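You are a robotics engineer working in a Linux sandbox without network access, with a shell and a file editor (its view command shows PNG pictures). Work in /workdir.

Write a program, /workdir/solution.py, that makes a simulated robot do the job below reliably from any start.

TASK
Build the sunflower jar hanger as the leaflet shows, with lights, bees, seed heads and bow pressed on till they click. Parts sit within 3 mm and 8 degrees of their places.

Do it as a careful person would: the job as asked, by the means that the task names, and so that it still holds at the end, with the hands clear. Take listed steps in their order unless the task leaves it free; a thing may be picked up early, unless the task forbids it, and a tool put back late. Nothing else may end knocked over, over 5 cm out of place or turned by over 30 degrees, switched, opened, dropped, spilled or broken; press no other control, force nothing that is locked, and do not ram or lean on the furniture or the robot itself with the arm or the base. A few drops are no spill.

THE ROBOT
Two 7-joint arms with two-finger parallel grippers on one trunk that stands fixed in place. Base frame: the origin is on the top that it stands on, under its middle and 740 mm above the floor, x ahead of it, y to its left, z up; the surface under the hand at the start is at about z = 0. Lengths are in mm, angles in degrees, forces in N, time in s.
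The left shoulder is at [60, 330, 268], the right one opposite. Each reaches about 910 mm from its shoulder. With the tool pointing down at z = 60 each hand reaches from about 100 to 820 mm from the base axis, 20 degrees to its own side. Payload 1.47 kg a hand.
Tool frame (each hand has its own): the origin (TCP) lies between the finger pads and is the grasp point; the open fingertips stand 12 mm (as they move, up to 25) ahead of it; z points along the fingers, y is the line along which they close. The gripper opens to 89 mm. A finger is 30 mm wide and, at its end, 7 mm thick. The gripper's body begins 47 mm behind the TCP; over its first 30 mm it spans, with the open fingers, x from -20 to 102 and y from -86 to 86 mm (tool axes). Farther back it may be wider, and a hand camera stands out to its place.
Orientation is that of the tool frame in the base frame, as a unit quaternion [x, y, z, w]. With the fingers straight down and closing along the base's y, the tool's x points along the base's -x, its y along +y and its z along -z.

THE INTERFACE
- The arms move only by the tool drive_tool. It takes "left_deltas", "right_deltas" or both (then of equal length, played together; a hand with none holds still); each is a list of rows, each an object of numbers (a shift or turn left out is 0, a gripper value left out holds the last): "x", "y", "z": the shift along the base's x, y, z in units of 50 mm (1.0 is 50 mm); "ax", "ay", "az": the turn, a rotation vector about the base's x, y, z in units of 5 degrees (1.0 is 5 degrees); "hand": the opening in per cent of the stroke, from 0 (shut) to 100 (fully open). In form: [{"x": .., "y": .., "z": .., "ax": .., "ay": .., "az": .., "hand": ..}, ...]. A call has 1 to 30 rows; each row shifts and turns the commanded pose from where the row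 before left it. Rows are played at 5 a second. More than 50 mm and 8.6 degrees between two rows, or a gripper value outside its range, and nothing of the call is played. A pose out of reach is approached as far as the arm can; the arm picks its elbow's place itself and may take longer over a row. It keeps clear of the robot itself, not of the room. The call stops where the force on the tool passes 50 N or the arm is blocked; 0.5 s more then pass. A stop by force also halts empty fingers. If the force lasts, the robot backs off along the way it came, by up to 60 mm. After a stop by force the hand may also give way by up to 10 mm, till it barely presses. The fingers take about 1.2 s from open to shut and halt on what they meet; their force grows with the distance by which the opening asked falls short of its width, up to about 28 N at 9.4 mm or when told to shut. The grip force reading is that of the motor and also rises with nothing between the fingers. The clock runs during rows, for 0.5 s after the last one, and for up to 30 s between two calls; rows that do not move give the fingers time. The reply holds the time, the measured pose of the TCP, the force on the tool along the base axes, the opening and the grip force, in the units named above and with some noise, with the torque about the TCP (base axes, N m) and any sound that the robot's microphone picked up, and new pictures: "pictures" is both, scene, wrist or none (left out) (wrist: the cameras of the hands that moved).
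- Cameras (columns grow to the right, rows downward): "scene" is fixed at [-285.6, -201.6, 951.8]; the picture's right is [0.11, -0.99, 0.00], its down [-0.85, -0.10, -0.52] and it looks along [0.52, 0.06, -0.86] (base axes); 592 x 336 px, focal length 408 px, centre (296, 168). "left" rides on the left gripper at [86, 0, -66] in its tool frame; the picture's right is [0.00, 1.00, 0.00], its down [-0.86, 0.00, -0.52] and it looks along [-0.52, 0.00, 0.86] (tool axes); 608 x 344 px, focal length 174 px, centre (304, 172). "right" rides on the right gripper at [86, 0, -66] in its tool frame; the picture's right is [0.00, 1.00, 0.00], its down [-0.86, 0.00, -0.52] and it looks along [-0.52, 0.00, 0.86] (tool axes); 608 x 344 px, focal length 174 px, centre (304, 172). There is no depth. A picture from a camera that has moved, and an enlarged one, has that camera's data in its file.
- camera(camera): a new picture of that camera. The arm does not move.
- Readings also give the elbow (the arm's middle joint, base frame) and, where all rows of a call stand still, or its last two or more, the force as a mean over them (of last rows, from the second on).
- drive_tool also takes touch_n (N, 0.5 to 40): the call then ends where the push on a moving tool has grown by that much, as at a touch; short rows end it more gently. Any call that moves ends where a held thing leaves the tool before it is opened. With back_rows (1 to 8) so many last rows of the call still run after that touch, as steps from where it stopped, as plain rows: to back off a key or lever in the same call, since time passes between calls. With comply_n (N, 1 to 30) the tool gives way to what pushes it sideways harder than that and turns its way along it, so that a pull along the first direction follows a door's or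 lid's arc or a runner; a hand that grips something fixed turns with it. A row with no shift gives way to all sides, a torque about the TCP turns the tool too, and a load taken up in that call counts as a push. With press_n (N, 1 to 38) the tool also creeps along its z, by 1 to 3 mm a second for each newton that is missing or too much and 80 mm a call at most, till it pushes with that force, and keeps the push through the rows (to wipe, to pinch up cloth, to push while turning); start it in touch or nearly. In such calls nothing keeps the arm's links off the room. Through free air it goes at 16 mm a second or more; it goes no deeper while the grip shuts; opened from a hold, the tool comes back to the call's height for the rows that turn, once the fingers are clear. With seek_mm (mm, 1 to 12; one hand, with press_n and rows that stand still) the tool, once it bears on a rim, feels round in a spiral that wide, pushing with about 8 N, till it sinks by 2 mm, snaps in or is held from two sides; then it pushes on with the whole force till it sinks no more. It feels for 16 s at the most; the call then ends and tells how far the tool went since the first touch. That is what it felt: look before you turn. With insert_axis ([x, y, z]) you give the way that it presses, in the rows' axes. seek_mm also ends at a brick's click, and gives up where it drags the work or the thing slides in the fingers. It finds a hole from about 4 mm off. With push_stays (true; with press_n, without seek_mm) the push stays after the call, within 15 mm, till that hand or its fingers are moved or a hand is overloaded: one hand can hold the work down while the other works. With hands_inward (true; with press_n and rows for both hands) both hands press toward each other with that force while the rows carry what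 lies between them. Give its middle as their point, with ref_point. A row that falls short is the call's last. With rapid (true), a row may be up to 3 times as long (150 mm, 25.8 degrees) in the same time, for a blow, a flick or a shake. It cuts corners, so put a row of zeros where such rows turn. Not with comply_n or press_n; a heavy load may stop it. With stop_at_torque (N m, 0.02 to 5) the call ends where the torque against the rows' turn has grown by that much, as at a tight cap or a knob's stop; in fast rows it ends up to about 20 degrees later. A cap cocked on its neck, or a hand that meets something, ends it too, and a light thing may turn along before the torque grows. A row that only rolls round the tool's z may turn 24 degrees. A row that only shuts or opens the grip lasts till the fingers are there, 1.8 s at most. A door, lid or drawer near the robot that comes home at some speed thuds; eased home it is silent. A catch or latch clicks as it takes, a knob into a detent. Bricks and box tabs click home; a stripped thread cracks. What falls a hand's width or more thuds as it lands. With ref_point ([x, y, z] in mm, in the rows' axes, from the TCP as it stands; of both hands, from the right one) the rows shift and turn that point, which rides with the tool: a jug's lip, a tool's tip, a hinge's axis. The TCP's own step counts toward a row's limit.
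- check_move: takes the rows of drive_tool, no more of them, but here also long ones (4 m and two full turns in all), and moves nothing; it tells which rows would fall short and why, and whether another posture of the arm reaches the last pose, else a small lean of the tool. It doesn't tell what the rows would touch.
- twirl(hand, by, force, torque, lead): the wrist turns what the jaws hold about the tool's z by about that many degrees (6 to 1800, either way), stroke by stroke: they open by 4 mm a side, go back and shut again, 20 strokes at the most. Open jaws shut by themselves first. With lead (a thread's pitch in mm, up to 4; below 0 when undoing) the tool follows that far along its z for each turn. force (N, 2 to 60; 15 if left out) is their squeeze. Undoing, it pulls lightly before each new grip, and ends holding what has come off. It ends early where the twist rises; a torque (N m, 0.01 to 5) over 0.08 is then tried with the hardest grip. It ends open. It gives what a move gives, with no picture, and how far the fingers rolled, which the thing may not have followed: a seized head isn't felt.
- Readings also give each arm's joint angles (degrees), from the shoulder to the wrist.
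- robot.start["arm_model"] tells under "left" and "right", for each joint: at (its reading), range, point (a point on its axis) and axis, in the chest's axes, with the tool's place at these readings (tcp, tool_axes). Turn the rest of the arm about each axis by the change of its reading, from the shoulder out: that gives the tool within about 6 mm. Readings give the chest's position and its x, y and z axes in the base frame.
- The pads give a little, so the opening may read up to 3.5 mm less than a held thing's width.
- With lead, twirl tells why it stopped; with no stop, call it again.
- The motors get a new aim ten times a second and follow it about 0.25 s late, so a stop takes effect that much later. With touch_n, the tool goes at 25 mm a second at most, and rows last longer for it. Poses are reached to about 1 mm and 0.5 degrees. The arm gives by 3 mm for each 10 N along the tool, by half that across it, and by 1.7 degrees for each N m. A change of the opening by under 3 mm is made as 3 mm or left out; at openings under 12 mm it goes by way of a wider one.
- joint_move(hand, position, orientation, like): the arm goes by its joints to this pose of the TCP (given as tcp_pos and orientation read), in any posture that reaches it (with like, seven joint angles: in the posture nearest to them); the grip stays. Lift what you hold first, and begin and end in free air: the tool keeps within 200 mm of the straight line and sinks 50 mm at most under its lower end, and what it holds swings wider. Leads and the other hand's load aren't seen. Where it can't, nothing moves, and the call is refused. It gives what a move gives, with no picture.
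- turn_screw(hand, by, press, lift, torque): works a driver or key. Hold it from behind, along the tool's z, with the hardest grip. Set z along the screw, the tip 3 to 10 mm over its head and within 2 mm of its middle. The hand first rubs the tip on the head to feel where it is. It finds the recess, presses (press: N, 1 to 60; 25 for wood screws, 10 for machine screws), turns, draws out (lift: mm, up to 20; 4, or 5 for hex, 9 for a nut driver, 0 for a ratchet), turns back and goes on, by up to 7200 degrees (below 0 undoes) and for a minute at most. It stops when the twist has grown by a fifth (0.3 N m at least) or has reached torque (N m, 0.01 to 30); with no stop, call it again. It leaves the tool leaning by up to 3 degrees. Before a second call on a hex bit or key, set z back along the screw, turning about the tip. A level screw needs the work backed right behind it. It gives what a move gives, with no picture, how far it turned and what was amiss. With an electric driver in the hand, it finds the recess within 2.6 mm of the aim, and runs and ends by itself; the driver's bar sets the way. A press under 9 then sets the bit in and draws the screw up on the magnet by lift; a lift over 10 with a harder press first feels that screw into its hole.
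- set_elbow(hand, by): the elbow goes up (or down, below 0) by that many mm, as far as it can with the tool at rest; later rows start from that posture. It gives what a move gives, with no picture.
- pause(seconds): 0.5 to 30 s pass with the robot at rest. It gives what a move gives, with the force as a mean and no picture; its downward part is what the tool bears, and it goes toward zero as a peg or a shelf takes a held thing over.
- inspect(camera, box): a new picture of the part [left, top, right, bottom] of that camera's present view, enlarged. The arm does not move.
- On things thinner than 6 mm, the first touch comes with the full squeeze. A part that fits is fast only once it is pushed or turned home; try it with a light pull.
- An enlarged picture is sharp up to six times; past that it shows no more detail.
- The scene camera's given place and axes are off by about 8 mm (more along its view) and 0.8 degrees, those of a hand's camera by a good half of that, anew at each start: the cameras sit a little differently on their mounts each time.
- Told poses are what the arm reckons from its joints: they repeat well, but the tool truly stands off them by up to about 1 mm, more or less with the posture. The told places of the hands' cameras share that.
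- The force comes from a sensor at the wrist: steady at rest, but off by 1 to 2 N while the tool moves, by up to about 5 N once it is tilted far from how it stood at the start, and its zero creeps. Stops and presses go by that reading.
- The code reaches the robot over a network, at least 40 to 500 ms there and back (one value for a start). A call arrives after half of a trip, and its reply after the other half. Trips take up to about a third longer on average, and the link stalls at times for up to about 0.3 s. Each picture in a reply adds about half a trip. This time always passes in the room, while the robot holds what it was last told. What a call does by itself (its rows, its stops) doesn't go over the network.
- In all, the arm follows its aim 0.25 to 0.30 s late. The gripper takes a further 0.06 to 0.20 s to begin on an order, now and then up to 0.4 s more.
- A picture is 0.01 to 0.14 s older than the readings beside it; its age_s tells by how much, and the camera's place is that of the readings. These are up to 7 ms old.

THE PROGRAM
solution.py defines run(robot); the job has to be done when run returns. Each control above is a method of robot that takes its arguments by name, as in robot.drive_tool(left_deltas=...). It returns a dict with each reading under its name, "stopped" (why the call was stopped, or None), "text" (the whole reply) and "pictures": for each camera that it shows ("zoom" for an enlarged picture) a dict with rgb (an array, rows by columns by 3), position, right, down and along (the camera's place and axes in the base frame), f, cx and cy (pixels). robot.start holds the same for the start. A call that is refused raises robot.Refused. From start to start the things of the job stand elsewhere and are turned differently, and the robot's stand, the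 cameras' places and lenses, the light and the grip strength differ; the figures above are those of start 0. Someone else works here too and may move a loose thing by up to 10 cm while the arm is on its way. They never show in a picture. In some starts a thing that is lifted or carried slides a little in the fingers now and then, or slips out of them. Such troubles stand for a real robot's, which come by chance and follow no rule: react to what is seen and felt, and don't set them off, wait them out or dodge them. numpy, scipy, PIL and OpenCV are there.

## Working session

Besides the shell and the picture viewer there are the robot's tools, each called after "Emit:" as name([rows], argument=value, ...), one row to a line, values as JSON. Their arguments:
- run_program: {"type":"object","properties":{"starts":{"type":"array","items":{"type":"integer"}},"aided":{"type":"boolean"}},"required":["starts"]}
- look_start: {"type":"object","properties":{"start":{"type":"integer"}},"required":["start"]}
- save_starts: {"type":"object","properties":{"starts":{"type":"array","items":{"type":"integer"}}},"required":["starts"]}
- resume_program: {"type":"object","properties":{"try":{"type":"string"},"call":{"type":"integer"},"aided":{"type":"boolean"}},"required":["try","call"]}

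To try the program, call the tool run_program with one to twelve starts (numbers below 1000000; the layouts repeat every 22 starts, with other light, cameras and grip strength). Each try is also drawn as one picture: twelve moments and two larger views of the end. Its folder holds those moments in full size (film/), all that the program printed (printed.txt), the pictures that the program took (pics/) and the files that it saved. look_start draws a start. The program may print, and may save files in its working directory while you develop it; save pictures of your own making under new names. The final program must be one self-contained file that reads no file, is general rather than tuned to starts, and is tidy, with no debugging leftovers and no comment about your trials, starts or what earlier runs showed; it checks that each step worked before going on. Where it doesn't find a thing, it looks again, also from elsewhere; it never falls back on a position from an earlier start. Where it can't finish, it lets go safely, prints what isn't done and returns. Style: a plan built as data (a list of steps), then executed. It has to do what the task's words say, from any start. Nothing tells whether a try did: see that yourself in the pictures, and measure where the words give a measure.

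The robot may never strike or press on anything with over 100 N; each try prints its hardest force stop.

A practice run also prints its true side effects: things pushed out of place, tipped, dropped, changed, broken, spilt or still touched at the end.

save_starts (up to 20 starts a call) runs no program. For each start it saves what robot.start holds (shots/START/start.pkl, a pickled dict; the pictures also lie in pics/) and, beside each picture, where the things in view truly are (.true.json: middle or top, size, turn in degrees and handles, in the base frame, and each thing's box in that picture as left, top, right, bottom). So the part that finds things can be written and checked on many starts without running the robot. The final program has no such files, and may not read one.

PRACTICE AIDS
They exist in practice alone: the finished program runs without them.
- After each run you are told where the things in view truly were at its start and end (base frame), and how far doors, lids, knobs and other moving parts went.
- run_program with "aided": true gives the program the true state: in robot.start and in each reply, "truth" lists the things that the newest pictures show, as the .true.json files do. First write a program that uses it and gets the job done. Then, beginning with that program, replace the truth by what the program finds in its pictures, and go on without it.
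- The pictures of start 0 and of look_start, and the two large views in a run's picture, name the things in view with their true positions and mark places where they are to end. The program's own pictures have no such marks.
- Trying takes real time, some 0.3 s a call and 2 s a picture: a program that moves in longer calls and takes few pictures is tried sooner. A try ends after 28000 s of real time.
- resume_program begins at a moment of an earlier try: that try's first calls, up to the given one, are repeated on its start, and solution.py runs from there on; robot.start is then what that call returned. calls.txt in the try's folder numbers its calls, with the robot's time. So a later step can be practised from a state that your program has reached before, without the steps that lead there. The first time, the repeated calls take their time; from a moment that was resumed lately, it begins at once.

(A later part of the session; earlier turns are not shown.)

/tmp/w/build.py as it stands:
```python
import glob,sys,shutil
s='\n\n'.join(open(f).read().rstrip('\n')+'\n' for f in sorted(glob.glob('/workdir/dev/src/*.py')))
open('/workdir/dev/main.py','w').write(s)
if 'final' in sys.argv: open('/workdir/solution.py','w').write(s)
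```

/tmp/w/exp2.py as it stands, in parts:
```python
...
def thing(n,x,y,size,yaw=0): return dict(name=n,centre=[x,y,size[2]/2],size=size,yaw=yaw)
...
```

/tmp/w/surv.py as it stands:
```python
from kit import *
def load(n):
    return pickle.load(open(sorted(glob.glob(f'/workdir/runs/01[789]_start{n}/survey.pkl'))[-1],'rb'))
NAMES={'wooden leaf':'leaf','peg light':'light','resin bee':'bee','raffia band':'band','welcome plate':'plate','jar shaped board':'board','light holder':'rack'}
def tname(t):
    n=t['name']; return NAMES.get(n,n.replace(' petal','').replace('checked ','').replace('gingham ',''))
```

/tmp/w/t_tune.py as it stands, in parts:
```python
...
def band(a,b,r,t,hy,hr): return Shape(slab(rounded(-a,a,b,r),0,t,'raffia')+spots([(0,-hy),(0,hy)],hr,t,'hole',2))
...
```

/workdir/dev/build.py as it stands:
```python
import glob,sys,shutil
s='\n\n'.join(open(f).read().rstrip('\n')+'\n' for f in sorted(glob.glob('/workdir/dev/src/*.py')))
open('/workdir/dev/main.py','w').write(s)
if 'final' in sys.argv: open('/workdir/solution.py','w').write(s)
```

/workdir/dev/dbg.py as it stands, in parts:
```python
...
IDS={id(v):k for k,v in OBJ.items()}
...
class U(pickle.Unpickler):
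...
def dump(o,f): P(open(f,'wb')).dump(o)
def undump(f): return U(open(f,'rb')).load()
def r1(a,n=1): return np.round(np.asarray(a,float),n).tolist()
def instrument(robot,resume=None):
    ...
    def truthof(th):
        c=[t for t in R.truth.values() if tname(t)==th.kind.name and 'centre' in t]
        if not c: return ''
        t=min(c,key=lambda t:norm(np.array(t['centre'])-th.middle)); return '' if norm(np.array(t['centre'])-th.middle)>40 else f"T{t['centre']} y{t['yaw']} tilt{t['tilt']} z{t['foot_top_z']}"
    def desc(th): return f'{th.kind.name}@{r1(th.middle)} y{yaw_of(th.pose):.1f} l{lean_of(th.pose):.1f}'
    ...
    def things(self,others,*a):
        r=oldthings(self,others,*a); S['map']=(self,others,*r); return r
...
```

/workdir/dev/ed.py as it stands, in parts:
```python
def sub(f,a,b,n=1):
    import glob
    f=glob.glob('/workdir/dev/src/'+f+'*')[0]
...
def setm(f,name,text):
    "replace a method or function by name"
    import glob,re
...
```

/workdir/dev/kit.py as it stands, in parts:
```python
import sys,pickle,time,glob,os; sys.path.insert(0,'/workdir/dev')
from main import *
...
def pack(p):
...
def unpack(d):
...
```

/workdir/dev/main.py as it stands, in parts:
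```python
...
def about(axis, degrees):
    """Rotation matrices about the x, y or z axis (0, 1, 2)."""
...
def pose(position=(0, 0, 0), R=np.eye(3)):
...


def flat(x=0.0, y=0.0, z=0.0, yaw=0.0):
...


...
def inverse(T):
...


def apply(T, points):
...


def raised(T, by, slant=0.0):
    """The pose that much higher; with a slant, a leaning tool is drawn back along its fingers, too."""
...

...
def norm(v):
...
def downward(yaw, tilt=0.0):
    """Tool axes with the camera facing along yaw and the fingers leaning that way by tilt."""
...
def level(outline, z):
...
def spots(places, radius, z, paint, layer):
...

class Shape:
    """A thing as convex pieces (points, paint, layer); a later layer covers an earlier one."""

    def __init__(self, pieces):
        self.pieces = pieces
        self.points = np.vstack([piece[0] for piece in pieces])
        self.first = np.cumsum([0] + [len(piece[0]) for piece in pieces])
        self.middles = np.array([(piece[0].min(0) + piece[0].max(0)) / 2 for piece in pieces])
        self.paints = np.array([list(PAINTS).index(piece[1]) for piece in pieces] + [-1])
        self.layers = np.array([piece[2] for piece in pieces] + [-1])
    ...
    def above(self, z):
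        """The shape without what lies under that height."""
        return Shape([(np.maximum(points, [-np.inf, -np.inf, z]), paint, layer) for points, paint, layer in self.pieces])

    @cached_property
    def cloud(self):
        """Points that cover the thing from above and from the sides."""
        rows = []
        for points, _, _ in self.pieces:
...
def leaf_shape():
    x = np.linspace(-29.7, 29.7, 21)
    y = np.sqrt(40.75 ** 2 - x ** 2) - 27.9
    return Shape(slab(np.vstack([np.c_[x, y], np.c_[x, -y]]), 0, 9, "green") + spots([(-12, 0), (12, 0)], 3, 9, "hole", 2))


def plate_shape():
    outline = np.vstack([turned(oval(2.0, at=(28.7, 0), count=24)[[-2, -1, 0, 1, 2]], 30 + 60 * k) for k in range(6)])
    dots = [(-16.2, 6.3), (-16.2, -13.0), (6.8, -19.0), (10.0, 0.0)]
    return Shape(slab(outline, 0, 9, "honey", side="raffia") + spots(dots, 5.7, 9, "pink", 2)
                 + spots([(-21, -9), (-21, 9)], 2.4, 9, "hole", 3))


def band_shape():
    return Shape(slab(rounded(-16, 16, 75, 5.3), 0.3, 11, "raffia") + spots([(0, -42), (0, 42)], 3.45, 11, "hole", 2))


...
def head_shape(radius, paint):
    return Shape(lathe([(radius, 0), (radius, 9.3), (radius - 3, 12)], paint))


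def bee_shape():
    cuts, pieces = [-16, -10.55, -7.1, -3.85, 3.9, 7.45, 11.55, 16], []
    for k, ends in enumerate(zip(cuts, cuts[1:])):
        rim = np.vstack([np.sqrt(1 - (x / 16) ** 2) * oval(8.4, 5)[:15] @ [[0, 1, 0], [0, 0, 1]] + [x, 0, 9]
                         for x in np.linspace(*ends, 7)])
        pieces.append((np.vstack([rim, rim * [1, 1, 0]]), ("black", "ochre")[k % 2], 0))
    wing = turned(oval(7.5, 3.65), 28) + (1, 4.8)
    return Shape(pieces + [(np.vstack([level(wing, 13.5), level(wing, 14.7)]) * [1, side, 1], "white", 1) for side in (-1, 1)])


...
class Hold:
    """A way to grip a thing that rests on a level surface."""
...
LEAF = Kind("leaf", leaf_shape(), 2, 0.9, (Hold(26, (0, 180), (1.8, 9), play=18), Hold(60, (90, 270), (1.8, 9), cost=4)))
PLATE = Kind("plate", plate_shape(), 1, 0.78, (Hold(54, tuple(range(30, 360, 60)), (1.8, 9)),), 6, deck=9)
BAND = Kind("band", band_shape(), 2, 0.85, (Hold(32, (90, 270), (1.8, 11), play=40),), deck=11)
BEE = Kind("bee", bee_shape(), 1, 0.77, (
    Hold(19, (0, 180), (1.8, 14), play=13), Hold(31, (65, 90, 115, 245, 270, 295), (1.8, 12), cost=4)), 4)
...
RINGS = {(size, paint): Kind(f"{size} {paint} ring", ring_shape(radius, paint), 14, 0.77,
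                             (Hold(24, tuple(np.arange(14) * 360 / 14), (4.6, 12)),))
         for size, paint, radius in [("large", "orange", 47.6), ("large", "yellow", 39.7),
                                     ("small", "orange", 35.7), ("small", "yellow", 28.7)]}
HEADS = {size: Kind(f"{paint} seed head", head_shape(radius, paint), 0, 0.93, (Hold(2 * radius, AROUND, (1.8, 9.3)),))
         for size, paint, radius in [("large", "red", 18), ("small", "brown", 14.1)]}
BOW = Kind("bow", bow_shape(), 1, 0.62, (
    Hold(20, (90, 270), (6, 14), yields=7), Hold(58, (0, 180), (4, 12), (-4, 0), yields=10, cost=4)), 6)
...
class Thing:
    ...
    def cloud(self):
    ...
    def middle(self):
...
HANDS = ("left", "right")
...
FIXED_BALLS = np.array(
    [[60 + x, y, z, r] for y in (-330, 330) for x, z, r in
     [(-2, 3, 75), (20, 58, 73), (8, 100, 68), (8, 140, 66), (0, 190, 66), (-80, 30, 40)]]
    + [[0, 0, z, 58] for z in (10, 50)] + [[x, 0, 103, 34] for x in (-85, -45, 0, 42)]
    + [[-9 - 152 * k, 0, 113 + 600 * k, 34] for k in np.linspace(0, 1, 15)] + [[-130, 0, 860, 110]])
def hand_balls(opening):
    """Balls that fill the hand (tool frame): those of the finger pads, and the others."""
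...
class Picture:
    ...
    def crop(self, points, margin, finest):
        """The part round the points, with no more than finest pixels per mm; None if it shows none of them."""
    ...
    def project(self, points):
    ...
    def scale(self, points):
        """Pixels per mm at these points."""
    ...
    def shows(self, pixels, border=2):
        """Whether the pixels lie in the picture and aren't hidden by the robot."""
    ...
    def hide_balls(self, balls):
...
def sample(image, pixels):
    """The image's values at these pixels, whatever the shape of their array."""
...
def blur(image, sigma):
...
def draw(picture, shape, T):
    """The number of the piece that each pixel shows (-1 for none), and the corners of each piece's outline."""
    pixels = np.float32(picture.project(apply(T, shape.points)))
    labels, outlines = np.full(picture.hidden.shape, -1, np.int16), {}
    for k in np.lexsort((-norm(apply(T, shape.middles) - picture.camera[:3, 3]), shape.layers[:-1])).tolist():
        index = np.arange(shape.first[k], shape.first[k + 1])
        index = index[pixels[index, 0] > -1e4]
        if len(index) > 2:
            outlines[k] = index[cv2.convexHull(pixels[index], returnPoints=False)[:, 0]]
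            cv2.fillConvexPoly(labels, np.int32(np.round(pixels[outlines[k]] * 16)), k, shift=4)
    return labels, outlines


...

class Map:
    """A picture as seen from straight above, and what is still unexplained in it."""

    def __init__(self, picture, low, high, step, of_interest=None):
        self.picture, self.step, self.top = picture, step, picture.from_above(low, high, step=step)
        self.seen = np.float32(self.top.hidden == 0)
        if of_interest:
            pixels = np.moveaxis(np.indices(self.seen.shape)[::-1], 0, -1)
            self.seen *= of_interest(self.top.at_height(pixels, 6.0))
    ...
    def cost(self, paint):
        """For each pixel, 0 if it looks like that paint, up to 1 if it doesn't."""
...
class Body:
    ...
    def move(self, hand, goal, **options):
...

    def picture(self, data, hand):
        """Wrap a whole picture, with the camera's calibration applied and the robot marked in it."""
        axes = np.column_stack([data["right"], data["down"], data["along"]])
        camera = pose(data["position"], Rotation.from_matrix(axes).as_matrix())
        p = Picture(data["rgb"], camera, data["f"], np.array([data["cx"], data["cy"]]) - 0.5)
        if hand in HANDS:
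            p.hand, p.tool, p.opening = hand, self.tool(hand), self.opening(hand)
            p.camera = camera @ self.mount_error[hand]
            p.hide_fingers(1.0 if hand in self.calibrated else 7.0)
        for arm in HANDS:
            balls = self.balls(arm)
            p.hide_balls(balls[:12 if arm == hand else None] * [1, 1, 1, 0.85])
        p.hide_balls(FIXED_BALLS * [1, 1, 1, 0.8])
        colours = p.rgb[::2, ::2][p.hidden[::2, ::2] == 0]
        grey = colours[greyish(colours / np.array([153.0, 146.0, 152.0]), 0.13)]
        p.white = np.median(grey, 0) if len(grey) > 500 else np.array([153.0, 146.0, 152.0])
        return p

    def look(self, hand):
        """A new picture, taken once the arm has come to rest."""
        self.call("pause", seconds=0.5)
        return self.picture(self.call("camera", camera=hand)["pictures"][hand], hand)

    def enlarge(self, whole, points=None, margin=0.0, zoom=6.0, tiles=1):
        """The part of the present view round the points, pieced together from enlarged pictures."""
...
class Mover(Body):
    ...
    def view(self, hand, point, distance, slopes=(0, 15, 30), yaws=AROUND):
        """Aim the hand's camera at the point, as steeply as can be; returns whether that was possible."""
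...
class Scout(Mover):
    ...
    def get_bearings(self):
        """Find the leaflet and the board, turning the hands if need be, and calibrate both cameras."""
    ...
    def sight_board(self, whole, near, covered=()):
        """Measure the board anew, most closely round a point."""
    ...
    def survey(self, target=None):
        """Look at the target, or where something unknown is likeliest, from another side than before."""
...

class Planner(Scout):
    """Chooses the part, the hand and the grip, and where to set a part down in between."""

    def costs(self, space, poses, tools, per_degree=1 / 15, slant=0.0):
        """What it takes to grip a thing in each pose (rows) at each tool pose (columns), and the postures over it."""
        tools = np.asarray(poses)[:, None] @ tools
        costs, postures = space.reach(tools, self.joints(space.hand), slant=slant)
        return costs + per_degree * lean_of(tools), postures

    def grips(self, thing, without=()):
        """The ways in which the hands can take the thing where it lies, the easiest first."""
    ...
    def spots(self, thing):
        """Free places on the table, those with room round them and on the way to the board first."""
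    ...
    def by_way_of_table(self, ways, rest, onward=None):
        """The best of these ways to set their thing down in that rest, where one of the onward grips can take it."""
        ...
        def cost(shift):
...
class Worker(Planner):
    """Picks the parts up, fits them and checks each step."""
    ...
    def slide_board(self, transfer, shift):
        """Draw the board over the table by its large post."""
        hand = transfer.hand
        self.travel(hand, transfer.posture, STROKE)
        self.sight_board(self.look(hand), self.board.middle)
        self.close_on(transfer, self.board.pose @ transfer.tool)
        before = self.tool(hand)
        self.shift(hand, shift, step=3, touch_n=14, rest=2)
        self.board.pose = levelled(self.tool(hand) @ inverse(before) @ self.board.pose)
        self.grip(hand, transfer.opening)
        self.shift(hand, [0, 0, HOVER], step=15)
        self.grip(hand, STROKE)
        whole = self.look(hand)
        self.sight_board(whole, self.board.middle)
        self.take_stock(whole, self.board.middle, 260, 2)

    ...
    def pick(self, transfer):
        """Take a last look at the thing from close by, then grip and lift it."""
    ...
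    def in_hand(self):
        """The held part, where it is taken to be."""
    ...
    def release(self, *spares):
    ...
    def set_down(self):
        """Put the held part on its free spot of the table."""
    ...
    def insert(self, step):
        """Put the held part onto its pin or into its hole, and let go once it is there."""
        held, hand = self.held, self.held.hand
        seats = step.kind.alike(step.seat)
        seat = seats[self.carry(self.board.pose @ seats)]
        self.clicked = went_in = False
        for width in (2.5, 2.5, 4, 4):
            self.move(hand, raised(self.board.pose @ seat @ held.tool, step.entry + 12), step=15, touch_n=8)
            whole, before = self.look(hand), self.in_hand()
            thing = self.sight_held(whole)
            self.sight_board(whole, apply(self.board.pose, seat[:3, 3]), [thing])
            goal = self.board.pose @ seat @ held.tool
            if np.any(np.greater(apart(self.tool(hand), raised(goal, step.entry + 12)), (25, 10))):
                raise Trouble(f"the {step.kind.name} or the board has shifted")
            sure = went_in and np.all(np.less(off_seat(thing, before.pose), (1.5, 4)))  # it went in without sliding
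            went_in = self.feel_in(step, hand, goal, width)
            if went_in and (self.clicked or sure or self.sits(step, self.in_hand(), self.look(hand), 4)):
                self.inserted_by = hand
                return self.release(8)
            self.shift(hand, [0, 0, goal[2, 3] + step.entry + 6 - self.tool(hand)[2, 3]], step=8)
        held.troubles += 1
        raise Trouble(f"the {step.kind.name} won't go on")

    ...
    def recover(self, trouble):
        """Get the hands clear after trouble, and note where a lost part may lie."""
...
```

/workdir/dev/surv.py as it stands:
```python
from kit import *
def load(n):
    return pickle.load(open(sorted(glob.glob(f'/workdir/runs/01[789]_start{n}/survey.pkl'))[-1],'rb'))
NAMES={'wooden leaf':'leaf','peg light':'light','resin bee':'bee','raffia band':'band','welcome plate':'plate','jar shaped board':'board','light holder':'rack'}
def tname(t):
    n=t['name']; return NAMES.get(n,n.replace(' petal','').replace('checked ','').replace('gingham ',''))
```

```bash
cd /workdir; cat > /tmp/e.py <<'E'
import sys; sys.path.insert(0,'/workdir/dev')
from ed import *
# mask only what is in front of the point of interest
sub('60','''    def picture(self, data, hand):
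        """Wrap a whole picture, with the camera's calibration applied and the robot marked in it."""''','''    def picture(self, data, hand, subject=None):
        """Wrap a whole picture, with the camera's calibration applied and the robot marked, unless behind the subject."""''')
sub('60','''        for arm in HANDS:
            balls = self.balls(arm)
            p.hide_balls(balls[:12 if arm == hand else None] * [1, 1, 1, 0.85])
        p.hide_balls(FIXED_BALLS * [1, 1, 1, 0.8])
''','''        balls = np.vstack([self.balls(arm)[:12 if arm == hand else None] * [1, 1, 1, 0.85] for arm in HANDS]
                          + [FIXED_BALLS * [1, 1, 1, 0.8]])
        if subject is not None:
            balls = balls[norm(balls[:, :3] - camera[:3, 3]) < norm(subject - camera[:3, 3]) + 0.5 * balls[:, 3]]
        p.hide_balls(balls)
''')
sub('60','''    def look(self, hand):''','''    def look(self, hand, subject=None):''')
sub('60','''["pictures"][hand], hand)''','''["pictures"][hand], hand, subject)''')
sub('90','''            whole, before = self.look(hand), self.in_hand()
''','''            whole, before = self.look(hand, goal[:3, 3]), self.in_hand()
''')
sub('90','''            self.move(hand, raised(self.board.pose @ seat @ held.tool, step.entry + 12), step=15, touch_n=8)
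''','''            goal = self.board.pose @ seat @ held.tool
            self.move(hand, raised(goal, step.entry + 12), step=15, touch_n=8)
''')
sub('90','self.in_hand(), self.look(hand), 4)','self.in_hand(), self.look(hand, goal[:3, 3]), 4)')
sub('90','''            whole = self.look(hand)
            self.sight_board(whole, seated.middle, [seated])''','''            whole = self.look(hand, seated.middle)
            self.sight_board(whole, seated.middle, [seated])''')
# tipping
sub('80','''class Planner(Scout):''','''def tipping(thing, tool):
    """The pose just over the table from which a thing, gripped so and let go, falls nearest to upright; and its cost."""
    tools = np.array([pose(R=downward(0, tilt)) for tilt in range(-72, 55, 3)])
    poses = tools @ inverse(tool)
    pads, rest = ((apply(tools, balls[:, :3])[..., 2] - balls[:, 3]).min(1) for balls in hand_balls(60))
    lowest = apply(poses, thing.kind.shape.points)[..., 2].min(1)
    drop = np.maximum(lowest - np.minimum(pads - 2.5, rest - 8), 2)
    lean = np.degrees(np.arccos(np.clip(poses[:, 2, 2], -1, 1)))
    enough = lean < (92 if thing.rest[2, 2] < -0.5 else 35)
    costs = np.where(enough & (drop < 12), np.maximum(lean - 20, 0) / 5 + drop / 4, np.inf)
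    k = np.argmin(costs)
    return flat(z=drop[k] - lowest[k]) @ poses[k], costs[k]


class Planner(Scout):''')
E
python3 /tmp/e.py; python3 dev/build.py; cat dev/kit.py | head -60
cat > dev/x_flip.py <<'E'
"experiment: turn upright parts over and look at them"
import sys; sys.path.insert(0,'/workdir/dev')
import dbg, main
from dbg import *
def go(R):
    w=main.Worker(R); w.get_bearings()
    for _ in range(5): w.survey()
    Y=RINGS['small','yellow']; O=RINGS['large','orange']
    jobs=[(BEE,0),(BEE,1),(BEE,0),(HEADS['large'],0),(HEADS['small'],0),(PLATE,0),(Y,1),(BOW,1),(LEAF,0),(BAND,0)]
    Y.holds=(*Y.holds,Hold(52,tuple(np.arange(14)*360/14),(1,3)))
    for n,(kind,hi) in enumerate(jobs):
      try:
        old=kind.holds; h=replace(old[hi],tilts=(-65,-62,35),band=(1.5,old[hi].band[1])); dbg.IDS[id(h)]='h0'+kind.name
        if kind is BEE and hi: h.jaws=(90,270)
        best=None
        for attempt in range(2):
          kind.holds=(h,); w.ease=0.3*attempt
          for th in [t for t in w.things if t.kind is kind]:
            F=pose(R=about(0,180.)); fake=Thing(replace(kind,shape=Shape([(apply(F,p),a,b) for p,a,b in kind.shape.pieces]),holds=(replace(h,rest=F),)),th.pose@F)
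            opts=sorted(((*tipping(fake,F@way.tool),way) for way in w.grips(th)),key=lambda o:o[1]+o[2].cost/3)
            for T,c,way in opts[:3]:
                if np.isfinite(c) and not best: best=w.by_way_of_table([way],T@F)
          kind.holds=old
          if best: break
        if not best: print(kind.name,'no plan'); continue
        w.pick(best); lean=np.degrees(np.arccos(best.spot[2,2])); drop=apply(best.spot,kind.shape.points)[:,2].min()
        w.set_down(); placed=w.things.pop(); w.clutter=np.vstack([w.clutter,level(placed.cloud[:,:2],6)])
        R.truth={}
        for k,sl in enumerate([(0,10),(35,25)]):
            w.view(best.hand,placed.middle*[1,1,0],170,sl); p=w.look(best.hand); e=w.enlarge(p,placed.middle[None]*[1,1,0],65,5)
            cv2.imwrite(f'flip{n}_{k}.png',e.rgb[...,::-1]); dump(dict(pics=[pack(e)],middle=placed.middle,kind=kind,truth=list(R.truth.values())),f'flip{n}_{k}.pkl')
        t=min((t for t in R.truth.values() if 'centre' in t),key=lambda t:norm(np.array(t['centre'])-placed.middle))
        print(kind.name,hi,'turned %.0f drop %.0f'%(lean,drop),'at',r1(placed.middle,0),'->',t['centre'],'tilt',t['tilt'],t['foot_top_z'])
      except Trouble as e:
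        print(kind.name,e); kind.holds=old; w.recover(e)
        if w.held: w.release(12)
def run(robot):
    main.run=go; dbg.instrument(robot)
E
cp dev/x_flip.py solution.py
```

```text
import sys,pickle,time,glob,os; sys.path.insert(0,'/workdir/dev')
from main import *
import truthall
from mont import mont
np.set_printoptions(suppress=True,linewidth=200,precision=2)
def pack(p):
    return dict(jpg=cv2.imencode('.jpg',p.rgb,[cv2.IMWRITE_JPEG_QUALITY,96,cv2.IMWRITE_JPEG_SAMPLING_FACTOR,cv2.IMWRITE_JPEG_SAMPLING_FACTOR_444])[1],hid=cv2.imencode('.png',p.hidden)[1],camera=p.camera,f=p.f,centre=p.centre,hand=p.hand,tool=p.tool,opening=p.opening,white=p.white)
def unpack(d):
    return Picture(cv2.imdecode(d['jpg'],1),d['camera'],d['f'],d['centre'],d['hand'],d['tool'],d['opening'],d['white'],cv2.imdecode(d['hid'],0))
def overlay(p,things,scale=1,margin=10,crop=True):
    q=p.crop(np.vstack([t.points for t in things]),margin,1e9) if crop else p
    if q is None: return np.zeros((10,10,3),np.uint8)
    im=cv2.resize(q.rgb[...,::-1],None,fx=scale,fy=scale,interpolation=cv2.INTER_CUBIC if scale>=1 else cv2.INTER_AREA)
    for t in things:
        for a in edges(q,t.kind.shape,t.pose,2.5)[1]: cv2.circle(im,tuple(np.int32(((a+0.5)*scale-0.5)*16)),10,(255,0,255),-1,cv2.LINE_AA,4)
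    return im
class Fake:
    Refused=Exception
    def __init__(s,n): s.start=pickle.load(open(f'/workdir/shots/{n}/start.pkl','rb'))
class Logged:
    "wraps the robot: writes every call to log.txt"
    def __init__(s,robot): s.r=robot; s.start=robot.start; s.Refused=robot.Refused; s.f=open('log.txt','w'); s.n=0; s.truth={}; s.maxf=0
    def __getattr__(s,name):
        def f(**k):
            short={a:(np.round(b,1).tolist() if a in('position','like') else (len(b),{x:round(y,3) for x,y in b[0].items() if y}) if 'deltas' in a else b) for a,b in k.items() if a!='orientation'}
            try: r=getattr(s.r,name)(**k)
            except s.Refused as e: print('REFUSED',name,short,e,file=s.f,flush=True); raise
            s.n+=1; h=k.get('hand') or ('left' if 'left_deltas' in k else 'right' if 'right_deltas' in k else None)
            print(s.n,r.get('t'),name,short,*([r[h+'_tcp_pos'],'q',r[h+'_joint angles'],'F',r[h+'_wrist_force'],'w',r[h+'_grip_width']] if h else []),(r.get('stopped') or '')[:70],r.get('heard',''),file=s.f,flush=True)
            if h: s.maxf=max(s.maxf,r[h+'_wrist_force'][2])
            if name in('camera','inspect'):
                for t in r.get('truth',[]): s.truth[(t['name'],*t.get('centre',[]))]=t
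            return r
        return f
```

Emit:
run_program(starts=[17,19], aided=true)

```text
start 17: the program ran to its end; ended at 430 s after 361 calls; force stops 0; side effects: none; picture: runs/032_start17/film.png
truly, at the start (base frame, mm): jar shaped board middle [343.0, -191.0, 27.0], turned -90.0 degrees; wooden leaf middle [188.0, -400.0, 5.0], turned -47.0 degrees; wooden leaf middle [161.0, -515.0, 5.0], turned 176.0 degrees; wooden leaf middle [479.0, -591.0, 5.0], turned -91.0 degrees; large orange petal ring middle [284.0, -459.0, 6.0], turned 3.0 degrees; large yellow petal ring middle [375.0, -573.0, 6.0], turned 176.0 degrees; small orange petal ring middle [377.0, -735.0, 6.0], turned -157.0 degrees; small yellow petal ring middle [419.0, -429.0, 6.0], turned -45.0 degrees; raffia band middle [364.0, 23.0, 6.0], turned -95.0 degrees; welcome plate middle [229.0, 139.0, 5.0], turned -90.0 degrees; peg light middle [436.0, 120.0, 6.0], turned -171.0 degrees; peg light middle [537.0, 291.0, 6.0], turned 114.0 degrees; peg light middle [165.0, -51.0, 6.0], turned -178.0 degrees; peg light middle [237.0, 324.0, 6.0], turned 68.0 degrees; peg light middle [317.0, 234.0, 6.0], turned -149.0 degrees; resin bee middle [443.0, 193.0, 7.0], turned -110.0 degrees
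truly, at the end (base frame, mm): jar shaped board middle [343.0, -191.0, 27.0], turned -90.0 degrees; wooden leaf middle [188.0, -400.0, 5.0], turned -47.0 degrees; wooden leaf middle [161.0, -515.0, 5.0], turned 176.0 degrees; wooden leaf middle [509.0, -550.0, 5.0], turned -56.0 degrees; large orange petal ring middle [284.0, -459.0, 6.0], turned 3.0 degrees; large yellow petal ring middle [375.0, -573.0, 6.0], turned 176.0 degrees; small orange petal ring middle [377.0, -735.0, 6.0], turned -157.0 degrees; small yellow petal ring middle [420.0, -431.0, 6.0], turned -45.0 degrees; raffia band middle [72.0, -144.0, 6.0], turned -31.0 degrees; welcome plate middle [231.0, 120.0, 5.0], turned 90.0 degrees; peg light middle [436.0, 120.0, 6.0], turned -171.0 degrees; peg light middle [537.0, 291.0, 6.0], turned 114.0 degrees; peg light middle [165.0, -51.0, 6.0], turned -178.0 degrees; peg light middle [237.0, 324.0, 6.0], turned 68.0 degrees; peg light middle [317.0, 234.0, 6.0], turned -149.0 degrees; resin bee middle [617.0, 68.0, 9.0], turned 67.0 degrees
bee 0 turned 98 drop 6 at [573.0, 221.0, 23.0] -> [537.0, 291.0, 6.0] tilt 89 [-2.0, 14.0]
bee no plan
bee 0 turned 98 drop 6 at [619.0, 84.0, 23.0] -> [617.0, 68.0, 9.0] tilt 90 [-3.0, 20.0]
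red seed head 0 turned 104 drop 2 at [234.0, -607.0, 21.0] -> [161.0, -515.0, 5.0] tilt 0 [0.0, 9.0]
brown seed head no plan
plate 0 turned 107 drop 2 at [210.0, 133.0, 33.0] -> [231.0, 120.0, 5.0] tilt 180 [0.0, 9.0]
small yellow ring the fingers didn't close on the small yellow ring
bow there is no room for the fingers round the bow
leaf 0 turned 107 drop 2 at [495.0, -527.0, 32.0] -> [509.0, -550.0, 5.0] tilt 180 [0.0, 9.0]
band 0 turned 119 drop 2 at [59.0, -163.0, 70.0] -> [72.0, -144.0, 6.0] tilt 180 [0.0, 11.0]

start 19: the program ran to its end; ended at 564 s after 376 calls; force stops 0; side effects: none; picture: runs/032_start19/film.png
truly, at the start (base frame, mm): jar shaped board middle [326.0, -197.0, 27.0], turned -92.0 degrees; wooden leaf middle [279.0, -456.0, 5.0], turned -86.0 degrees; wooden leaf middle [390.0, -455.0, 5.0], turned 175.0 degrees; wooden leaf middle [153.0, -501.0, 5.0], turned -39.0 degrees; large orange petal ring middle [307.0, -583.0, 6.0], turned 5.0 degrees; large yellow petal ring middle [595.0, -493.0, 6.0], turned -112.0 degrees; small orange petal ring middle [386.0, -755.0, 6.0], turned -109.0 degrees; small yellow petal ring middle [479.0, -540.0, 6.0], turned -14.0 degrees; raffia band middle [323.0, 22.0, 6.0], turned -88.0 degrees; welcome plate middle [585.0, 125.0, 5.0], turned -49.0 degrees; peg light middle [446.0, 30.0, 6.0], turned 117.0 degrees; peg light middle [433.0, 247.0, 6.0], turned -158.0 degrees; peg light middle [501.0, 274.0, 6.0], turned 50.0 degrees; peg light middle [479.0, -113.0, 6.0], turned -54.0 degrees; peg light middle [107.0, -70.0, 6.0], turned -145.0 degrees; resin bee middle [468.0, 86.0, 7.0], turned 153.0 degrees
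truly, at the end (base frame, mm): jar shaped board middle [326.0, -197.0, 27.0], turned -92.0 degrees; wooden leaf middle [279.0, -456.0, 5.0], turned -86.0 degrees; wooden leaf middle [471.0, -406.0, 5.0], turned 175.0 degrees; wooden leaf middle [153.0, -501.0, 5.0], turned -39.0 degrees; large orange petal ring middle [307.0, -583.0, 6.0], turned 5.0 degrees; large yellow petal ring middle [595.0, -493.0, 6.0], turned -112.0 degrees; small orange petal ring middle [386.0, -755.0, 6.0], turned -109.0 degrees; small yellow petal ring middle [481.0, -542.0, 6.0], turned -14.0 degrees; raffia band middle [260.0, -728.0, 6.0], turned 90.0 degrees; welcome plate middle [546.0, 167.0, 5.0], turned 0.0 degrees; peg light middle [446.0, 30.0, 6.0], turned 117.0 degrees; peg light middle [433.0, 247.0, 6.0], turned -158.0 degrees; peg light middle [501.0, 274.0, 6.0], turned 50.0 degrees; peg light middle [479.0, -113.0, 6.0], turned -54.0 degrees; peg light middle [107.0, -70.0, 6.0], turned -145.0 degrees; resin bee middle [142.0, 86.0, 7.0], turned 162.0 degrees
bee 0 turned 98 drop 6 at [166.0, 100.0, 23.0] -> [142.0, 86.0, 7.0] tilt 0 [0.0, 15.0]
bee 1 turned 92 drop 12 at [225.0, 214.0, 21.0] -> [226.0, 212.0, 9.0] tilt 90 [-3.0, 20.0]
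bee 0 turned 98 drop 6 at [114.0, -209.0, 23.0] -> [87.0, -241.0, 9.0] tilt 90 [-3.0, 20.0]
red seed head 0 turned 104 drop 2 at [165.0, -627.0, 21.0] -> [153.0, -501.0, 5.0] tilt 0 [0.0, 9.0]
brown seed head no plan
plate 0 turned 104 drop 4 at [558.0, 190.0, 35.0] -> [546.0, 167.0, 5.0] tilt 180 [0.0, 9.0]
small yellow ring the fingers didn't close on the small yellow ring
bow the fingers didn't close on the bow
leaf the fingers didn't close on the leaf
band 0 turned 107 drop 2 at [219.0, -729.0, 75.0] -> [260.0, -728.0, 6.0] tilt 180 [0.0, 11.0]
```

```bash
cd /workdir; ls runs/032_start1[79]/flip*png | tr '\n' ' '; python3 - <<'E'
import cv2,glob,numpy as np
fs=sorted(glob.glob('/workdir/runs/032_start17/flip*_0.png'))+sorted(glob.glob('/workdir/runs/032_start19/flip*_[01].png'))
ims=[]
for f in fs:
    im=cv2.imread(f); h,w=im.shape[:2]; im=cv2.resize(im[:, max((w-h)//2-20,0):(w+h)//2+20],(290,260)); cv2.putText(im,f[-14:-4],(2,14),0,0.5,(0,0,255),1); ims.append(im)
while len(ims)%6: ims.append(0*ims[0])
cv2.imwrite('/workdir/v/m.png',np.vstack([np.hstack(ims[i:i+6]) for i in range(0,len(ims),6)]))
E
```

```text
runs/032_start17/flip0_0.png runs/032_start17/flip0_1.png runs/032_start17/flip2_0.png runs/032_start17/flip2_1.png runs/032_start17/flip3_0.png runs/032_start17/flip3_1.png runs/032_start17/flip5_0.png runs/032_start17/flip5_1.png runs/032_start17/flip8_0.png runs/032_start17/flip8_1.png runs/032_start17/flip9_0.png runs/032_start17/flip9_1.png runs/032_start19/flip0_0.png runs/032_start19/flip0_1.png runs/032_start19/flip1_0.png runs/032_start19/flip1_1.png runs/032_start19/flip2_0.png runs/032_start19/flip2_1.png runs/032_start19/flip3_0.png runs/032_start19/flip3_1.png runs/032_start19/flip5_0.png runs/032_start19/flip5_1.png runs/032_start19/flip9_0.png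 runs/032_start19/flip9_1.png 
```

View /workdir/v/m.png

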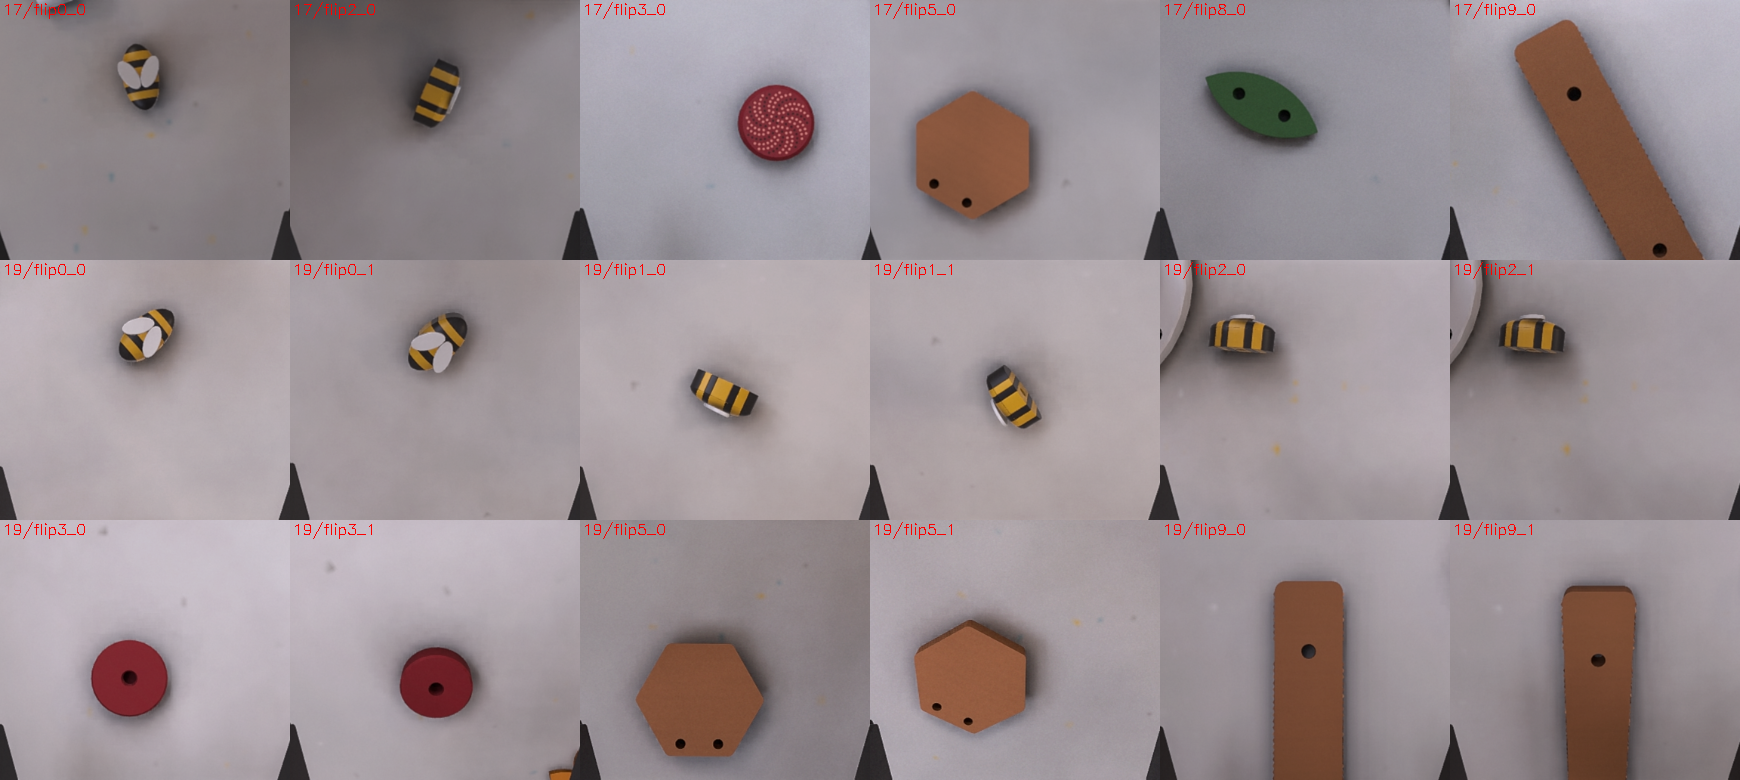

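```bash
cd /workdir; python3 - <<'E'
import sys; sys.path.insert(0,'/workdir/dev')
from dbg import *
ims=[]
for run in ('031_start17','031_start19','031_start7'):
  got=set()
  for f in sorted(glob.glob(f'/workdir/runs/{run}/st/*_stock.pkl')):
    d=undump(f)
    if d['radius']>200: continue
    for t in d['found']:
        if t.kind in (LEAF,BAND,HEADS['small'],BOW,RINGS['small','yellow']) and t.kind.name not in got and norm(t.middle-d['middle'])<15:
            got.add(t.kind.name); p=unpack(d['pics'][0]); q=p.crop(t.points,6,1e9); im=q.rgb[...,::-1]; k=280/max(im.shape); im=cv2.resize(im,None,fx=k,fy=k,interpolation=cv2.INTER_CUBIC); c=np.zeros((285,285,3),np.uint8); c[:im.shape[0],:im.shape[1]]=im; ims.append(c)
while len(ims)%5: ims.append(0*ims[0])
cv2.imwrite('/workdir/v/m.png',np.vstack([np.hstack(ims[i:i+5]) for i in range(0,len(ims),5)]))
E
```

```text
(no output)
```

View /workdir/v/m.png

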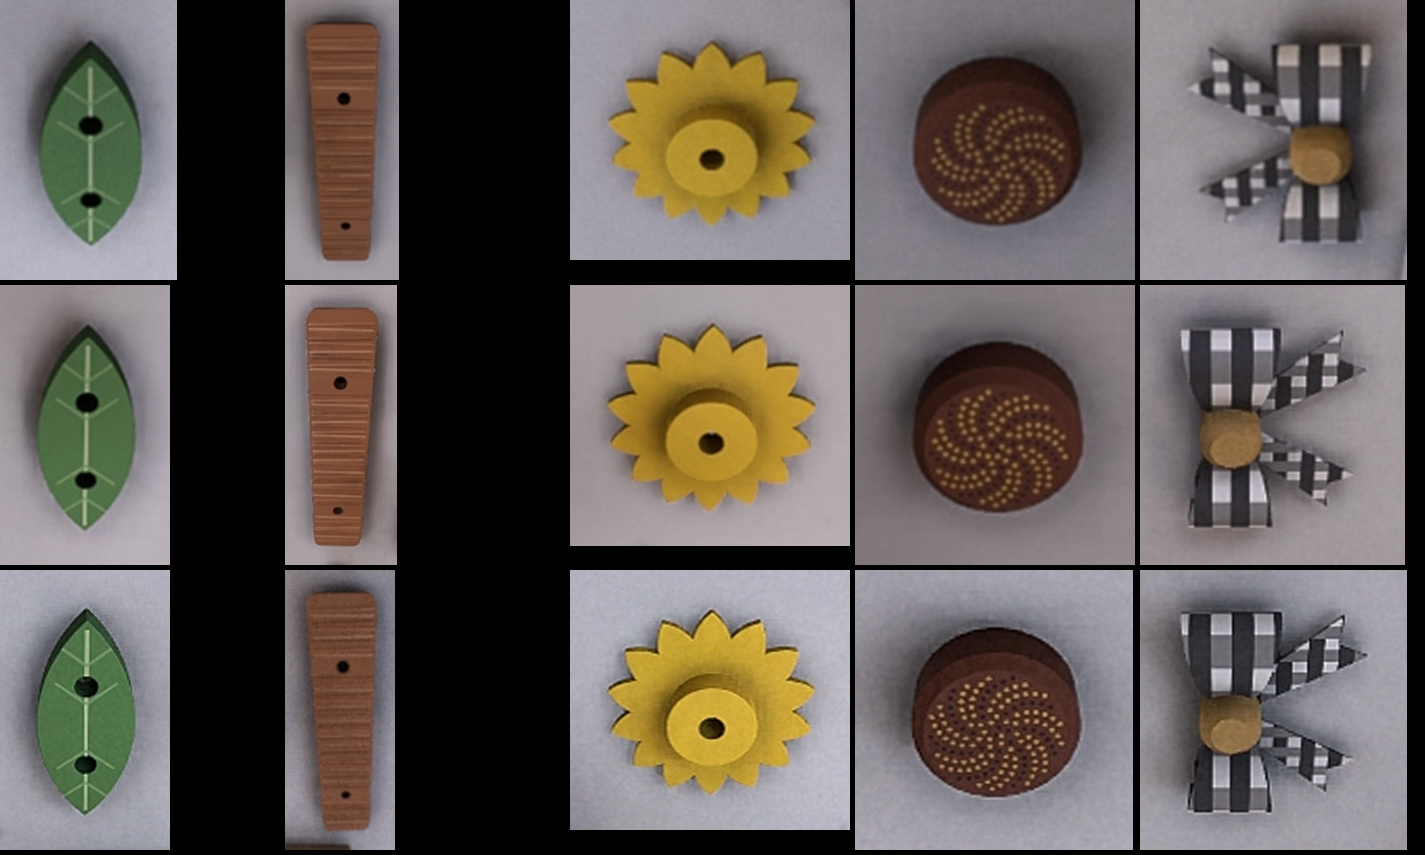

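```bash
cd /workdir; cat > /tmp/e.py <<'E'
import sys; sys.path.insert(0,'/workdir/dev')
from ed import *
sub('10','''class Shape:
    """A thing as convex pieces (points, paint, layer); a later layer covers an earlier one."""''','''def holes(places, radius, top=None):
    """Holes in a thing's underside, which go through if its top is given."""
    return spots(places, radius, 0, "hole", -2) + (spots(places, radius, top, "hole", 4) if top else [])


class Shape:
    """A thing as convex pieces (points, paint, layer); from above a later layer covers an earlier one."""''')
sub('10','spots([(-12, 0), (12, 0)], 3, 9, "hole", 2)','holes([(-12, 0), (12, 0)], 3, 9)')
sub('10','spots([(-21, -9), (-21, 9)], 2.4, 9, "hole", 3)','holes([(-21, -9), (-21, 9)], 2.4, 9)')
sub('10','spots([(0, -42), (0, 42)], 3.45, 11, "hole", 2)','holes([(0, -42), (0, 42)], 3.45, 11)')
sub('10','(radius - 3, 12)], paint))','(radius - 3, 12)], paint) + holes([(0, 0)], 3.3))')
sub('10','''    return Shape(pieces + [(np.vstack([level(wing, 13.5), level(wing, 14.7)]) * [1, side, 1], "white", 1) for side in (-1, 1)])''',
'''    wings = [(np.vstack([level(wing, 13.5), level(wing, 14.7)]) * [1, side, 1], "white", 1) for side in (-1, 1)]
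    return Shape(pieces + wings + holes([(0, 0)], 2.1))''')
sub('10','''        return Shape([(np.maximum(points, [-np.inf, -np.inf, z]), paint, layer) for points, paint, layer in self.pieces])
''','''        return Shape([(np.maximum(points, [-np.inf, -np.inf, z]), paint, layer) for points, paint, layer in self.pieces])

    def resting(self, R):
        """The pose in which the shape, turned so, rests on the level z = 0."""
        return pose((0, 0, -(self.points @ R[2]).min()), R)
''')
sub('45','''    for k in np.lexsort((-norm(apply(T, shape.middles) - picture.camera[:3, 3]), shape.layers[:-1])).tolist():''',
'''    eye = apply(inverse(T), picture.camera[:3, 3])
    for k in np.lexsort((-norm(shape.middles - eye), shape.layers[:-1] * (1 if eye[2] > 0 else -1))).tolist():''')
sub('50','''class Map:''','''def roughness(picture, thing):
    """How strongly the thing's top is patterned."""
    shape = thing.kind.shape
    grid = np.moveaxis(np.mgrid[-25:25:0.4, -25:25:0.4], 0, -1)
    pixels = picture.project(apply(thing.pose, level(grid.reshape(-1, 2), shape.height))).reshape(grid.shape)
    sides, bores = shape.outline.equations, shape.middles[shape.layers[:-1] < 0, :2]
    face = np.float32(((grid @ sides[:, :2].T + sides[:, 2]).max(-1) < -4) & (norm(grid[:, :, None] - bores).min(-1) > 5.5)
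                      & picture.shows(pixels))
    light = sample(picture.colours, pixels).sum(-1) * face
    fine, coarse = (blur(light, sigma) / (blur(face, sigma) + 1e-6) + 1e-3 for sigma in (0.7, 3))
    return np.sqrt(((fine / coarse - 1) ** 2 * face).sum() / (face.sum() + 1))


class Map:''')
E
python3 /tmp/e.py; python3 dev/build.py; cat > dev/t_rough.py <<'E'
from dbg import *
from collections import defaultdict
K=(LEAF,BAND,*HEADS.values()); R=defaultdict(list)
for f in sorted(glob.glob('/workdir/runs/031_start*/st/*_stock.pkl')):
    d=undump(f); ts=[t for t in d['found'] if t.kind in K]
    if not ts: continue
    p=unpack(d['pics'][0])
    for t in ts: R[t.kind.name,d['radius']<200].append((roughness(p,t),float(p.scale(t.middle))))
for k,v in sorted(R.items()):
    v=np.array(v); print(k,len(v),'rough',np.percentile(v[:,0]*100,[0,10,50,100]).round(1),'scale',np.percentile(v[:,1],[0,50,100]).round(1))
for f in sorted(glob.glob('/workdir/runs/032_start*/flip[3489]_*.pkl')):
    d=undump(f); p=unpack(d['pics'][0]); k=d['kind']; c=d['middle']
    m=Map(p,c[:2]-100,c[:2]+100,1.0); th=[t for t in m.things([])[0] if t.kind is k]
    print(f[14:],k.name,[('%.1f'%(100*roughness(p,t)),'%.1f'%p.scale(t.middle)) for t in th])
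E
cd dev; python3 t_rough.py
```

```text
('band', False) 28 rough [ 3.6  4.6  5.7 11.5] scale [1.6 1.9 2.1]
('band', np.True_) 13 rough [2.5 2.7 4.  5.1] scale [1.3 1.4 1.5]
('brown seed head', False) 26 rough [ 5.8  7.4  8.9 11.3] scale [1.8 1.9 2. ]
('brown seed head', np.True_) 10 rough [ 9.8 10.7 12.1 13.7] scale [2.5 2.6 2.7]
('leaf', False) 52 rough [3.  4.8 6.  7.2] scale [1.5 1.9 2.2]
('leaf', np.True_) 45 rough [4.4 5.5 6.5 7.7] scale [1.9 2.1 2.3]
('red seed head', False) 25 rough [ 7.8  9.1 10.8 14.8] scale [1.7 1.9 2.2]
('red seed head', np.True_) 11 rough [11.9 12.7 14.3 16.9] scale [2.3 2.4 2.6]
032_start17/flip3_0.pkl red seed head [('13.8', '2.7')]
032_start17/flip3_1.pkl red seed head [('14.7', '2.8')]
032_start17/flip8_0.pkl leaf [('0.9', '2.7')]
032_start17/flip8_1.pkl leaf [('0.9', '2.7')]
032_start17/flip9_0.pkl band [('0.8', '2.7')]
032_start17/flip9_1.pkl band [('0.8', '2.6')]
032_start19/flip3_0.pkl red seed head [('0.4', '2.7')]
032_start19/flip3_1.pkl red seed head [('0.6', '2.6')]
032_start19/flip9_0.pkl band [('0.4', '2.7')]
032_start19/flip9_1.pkl band [('0.5', '2.5')]
```

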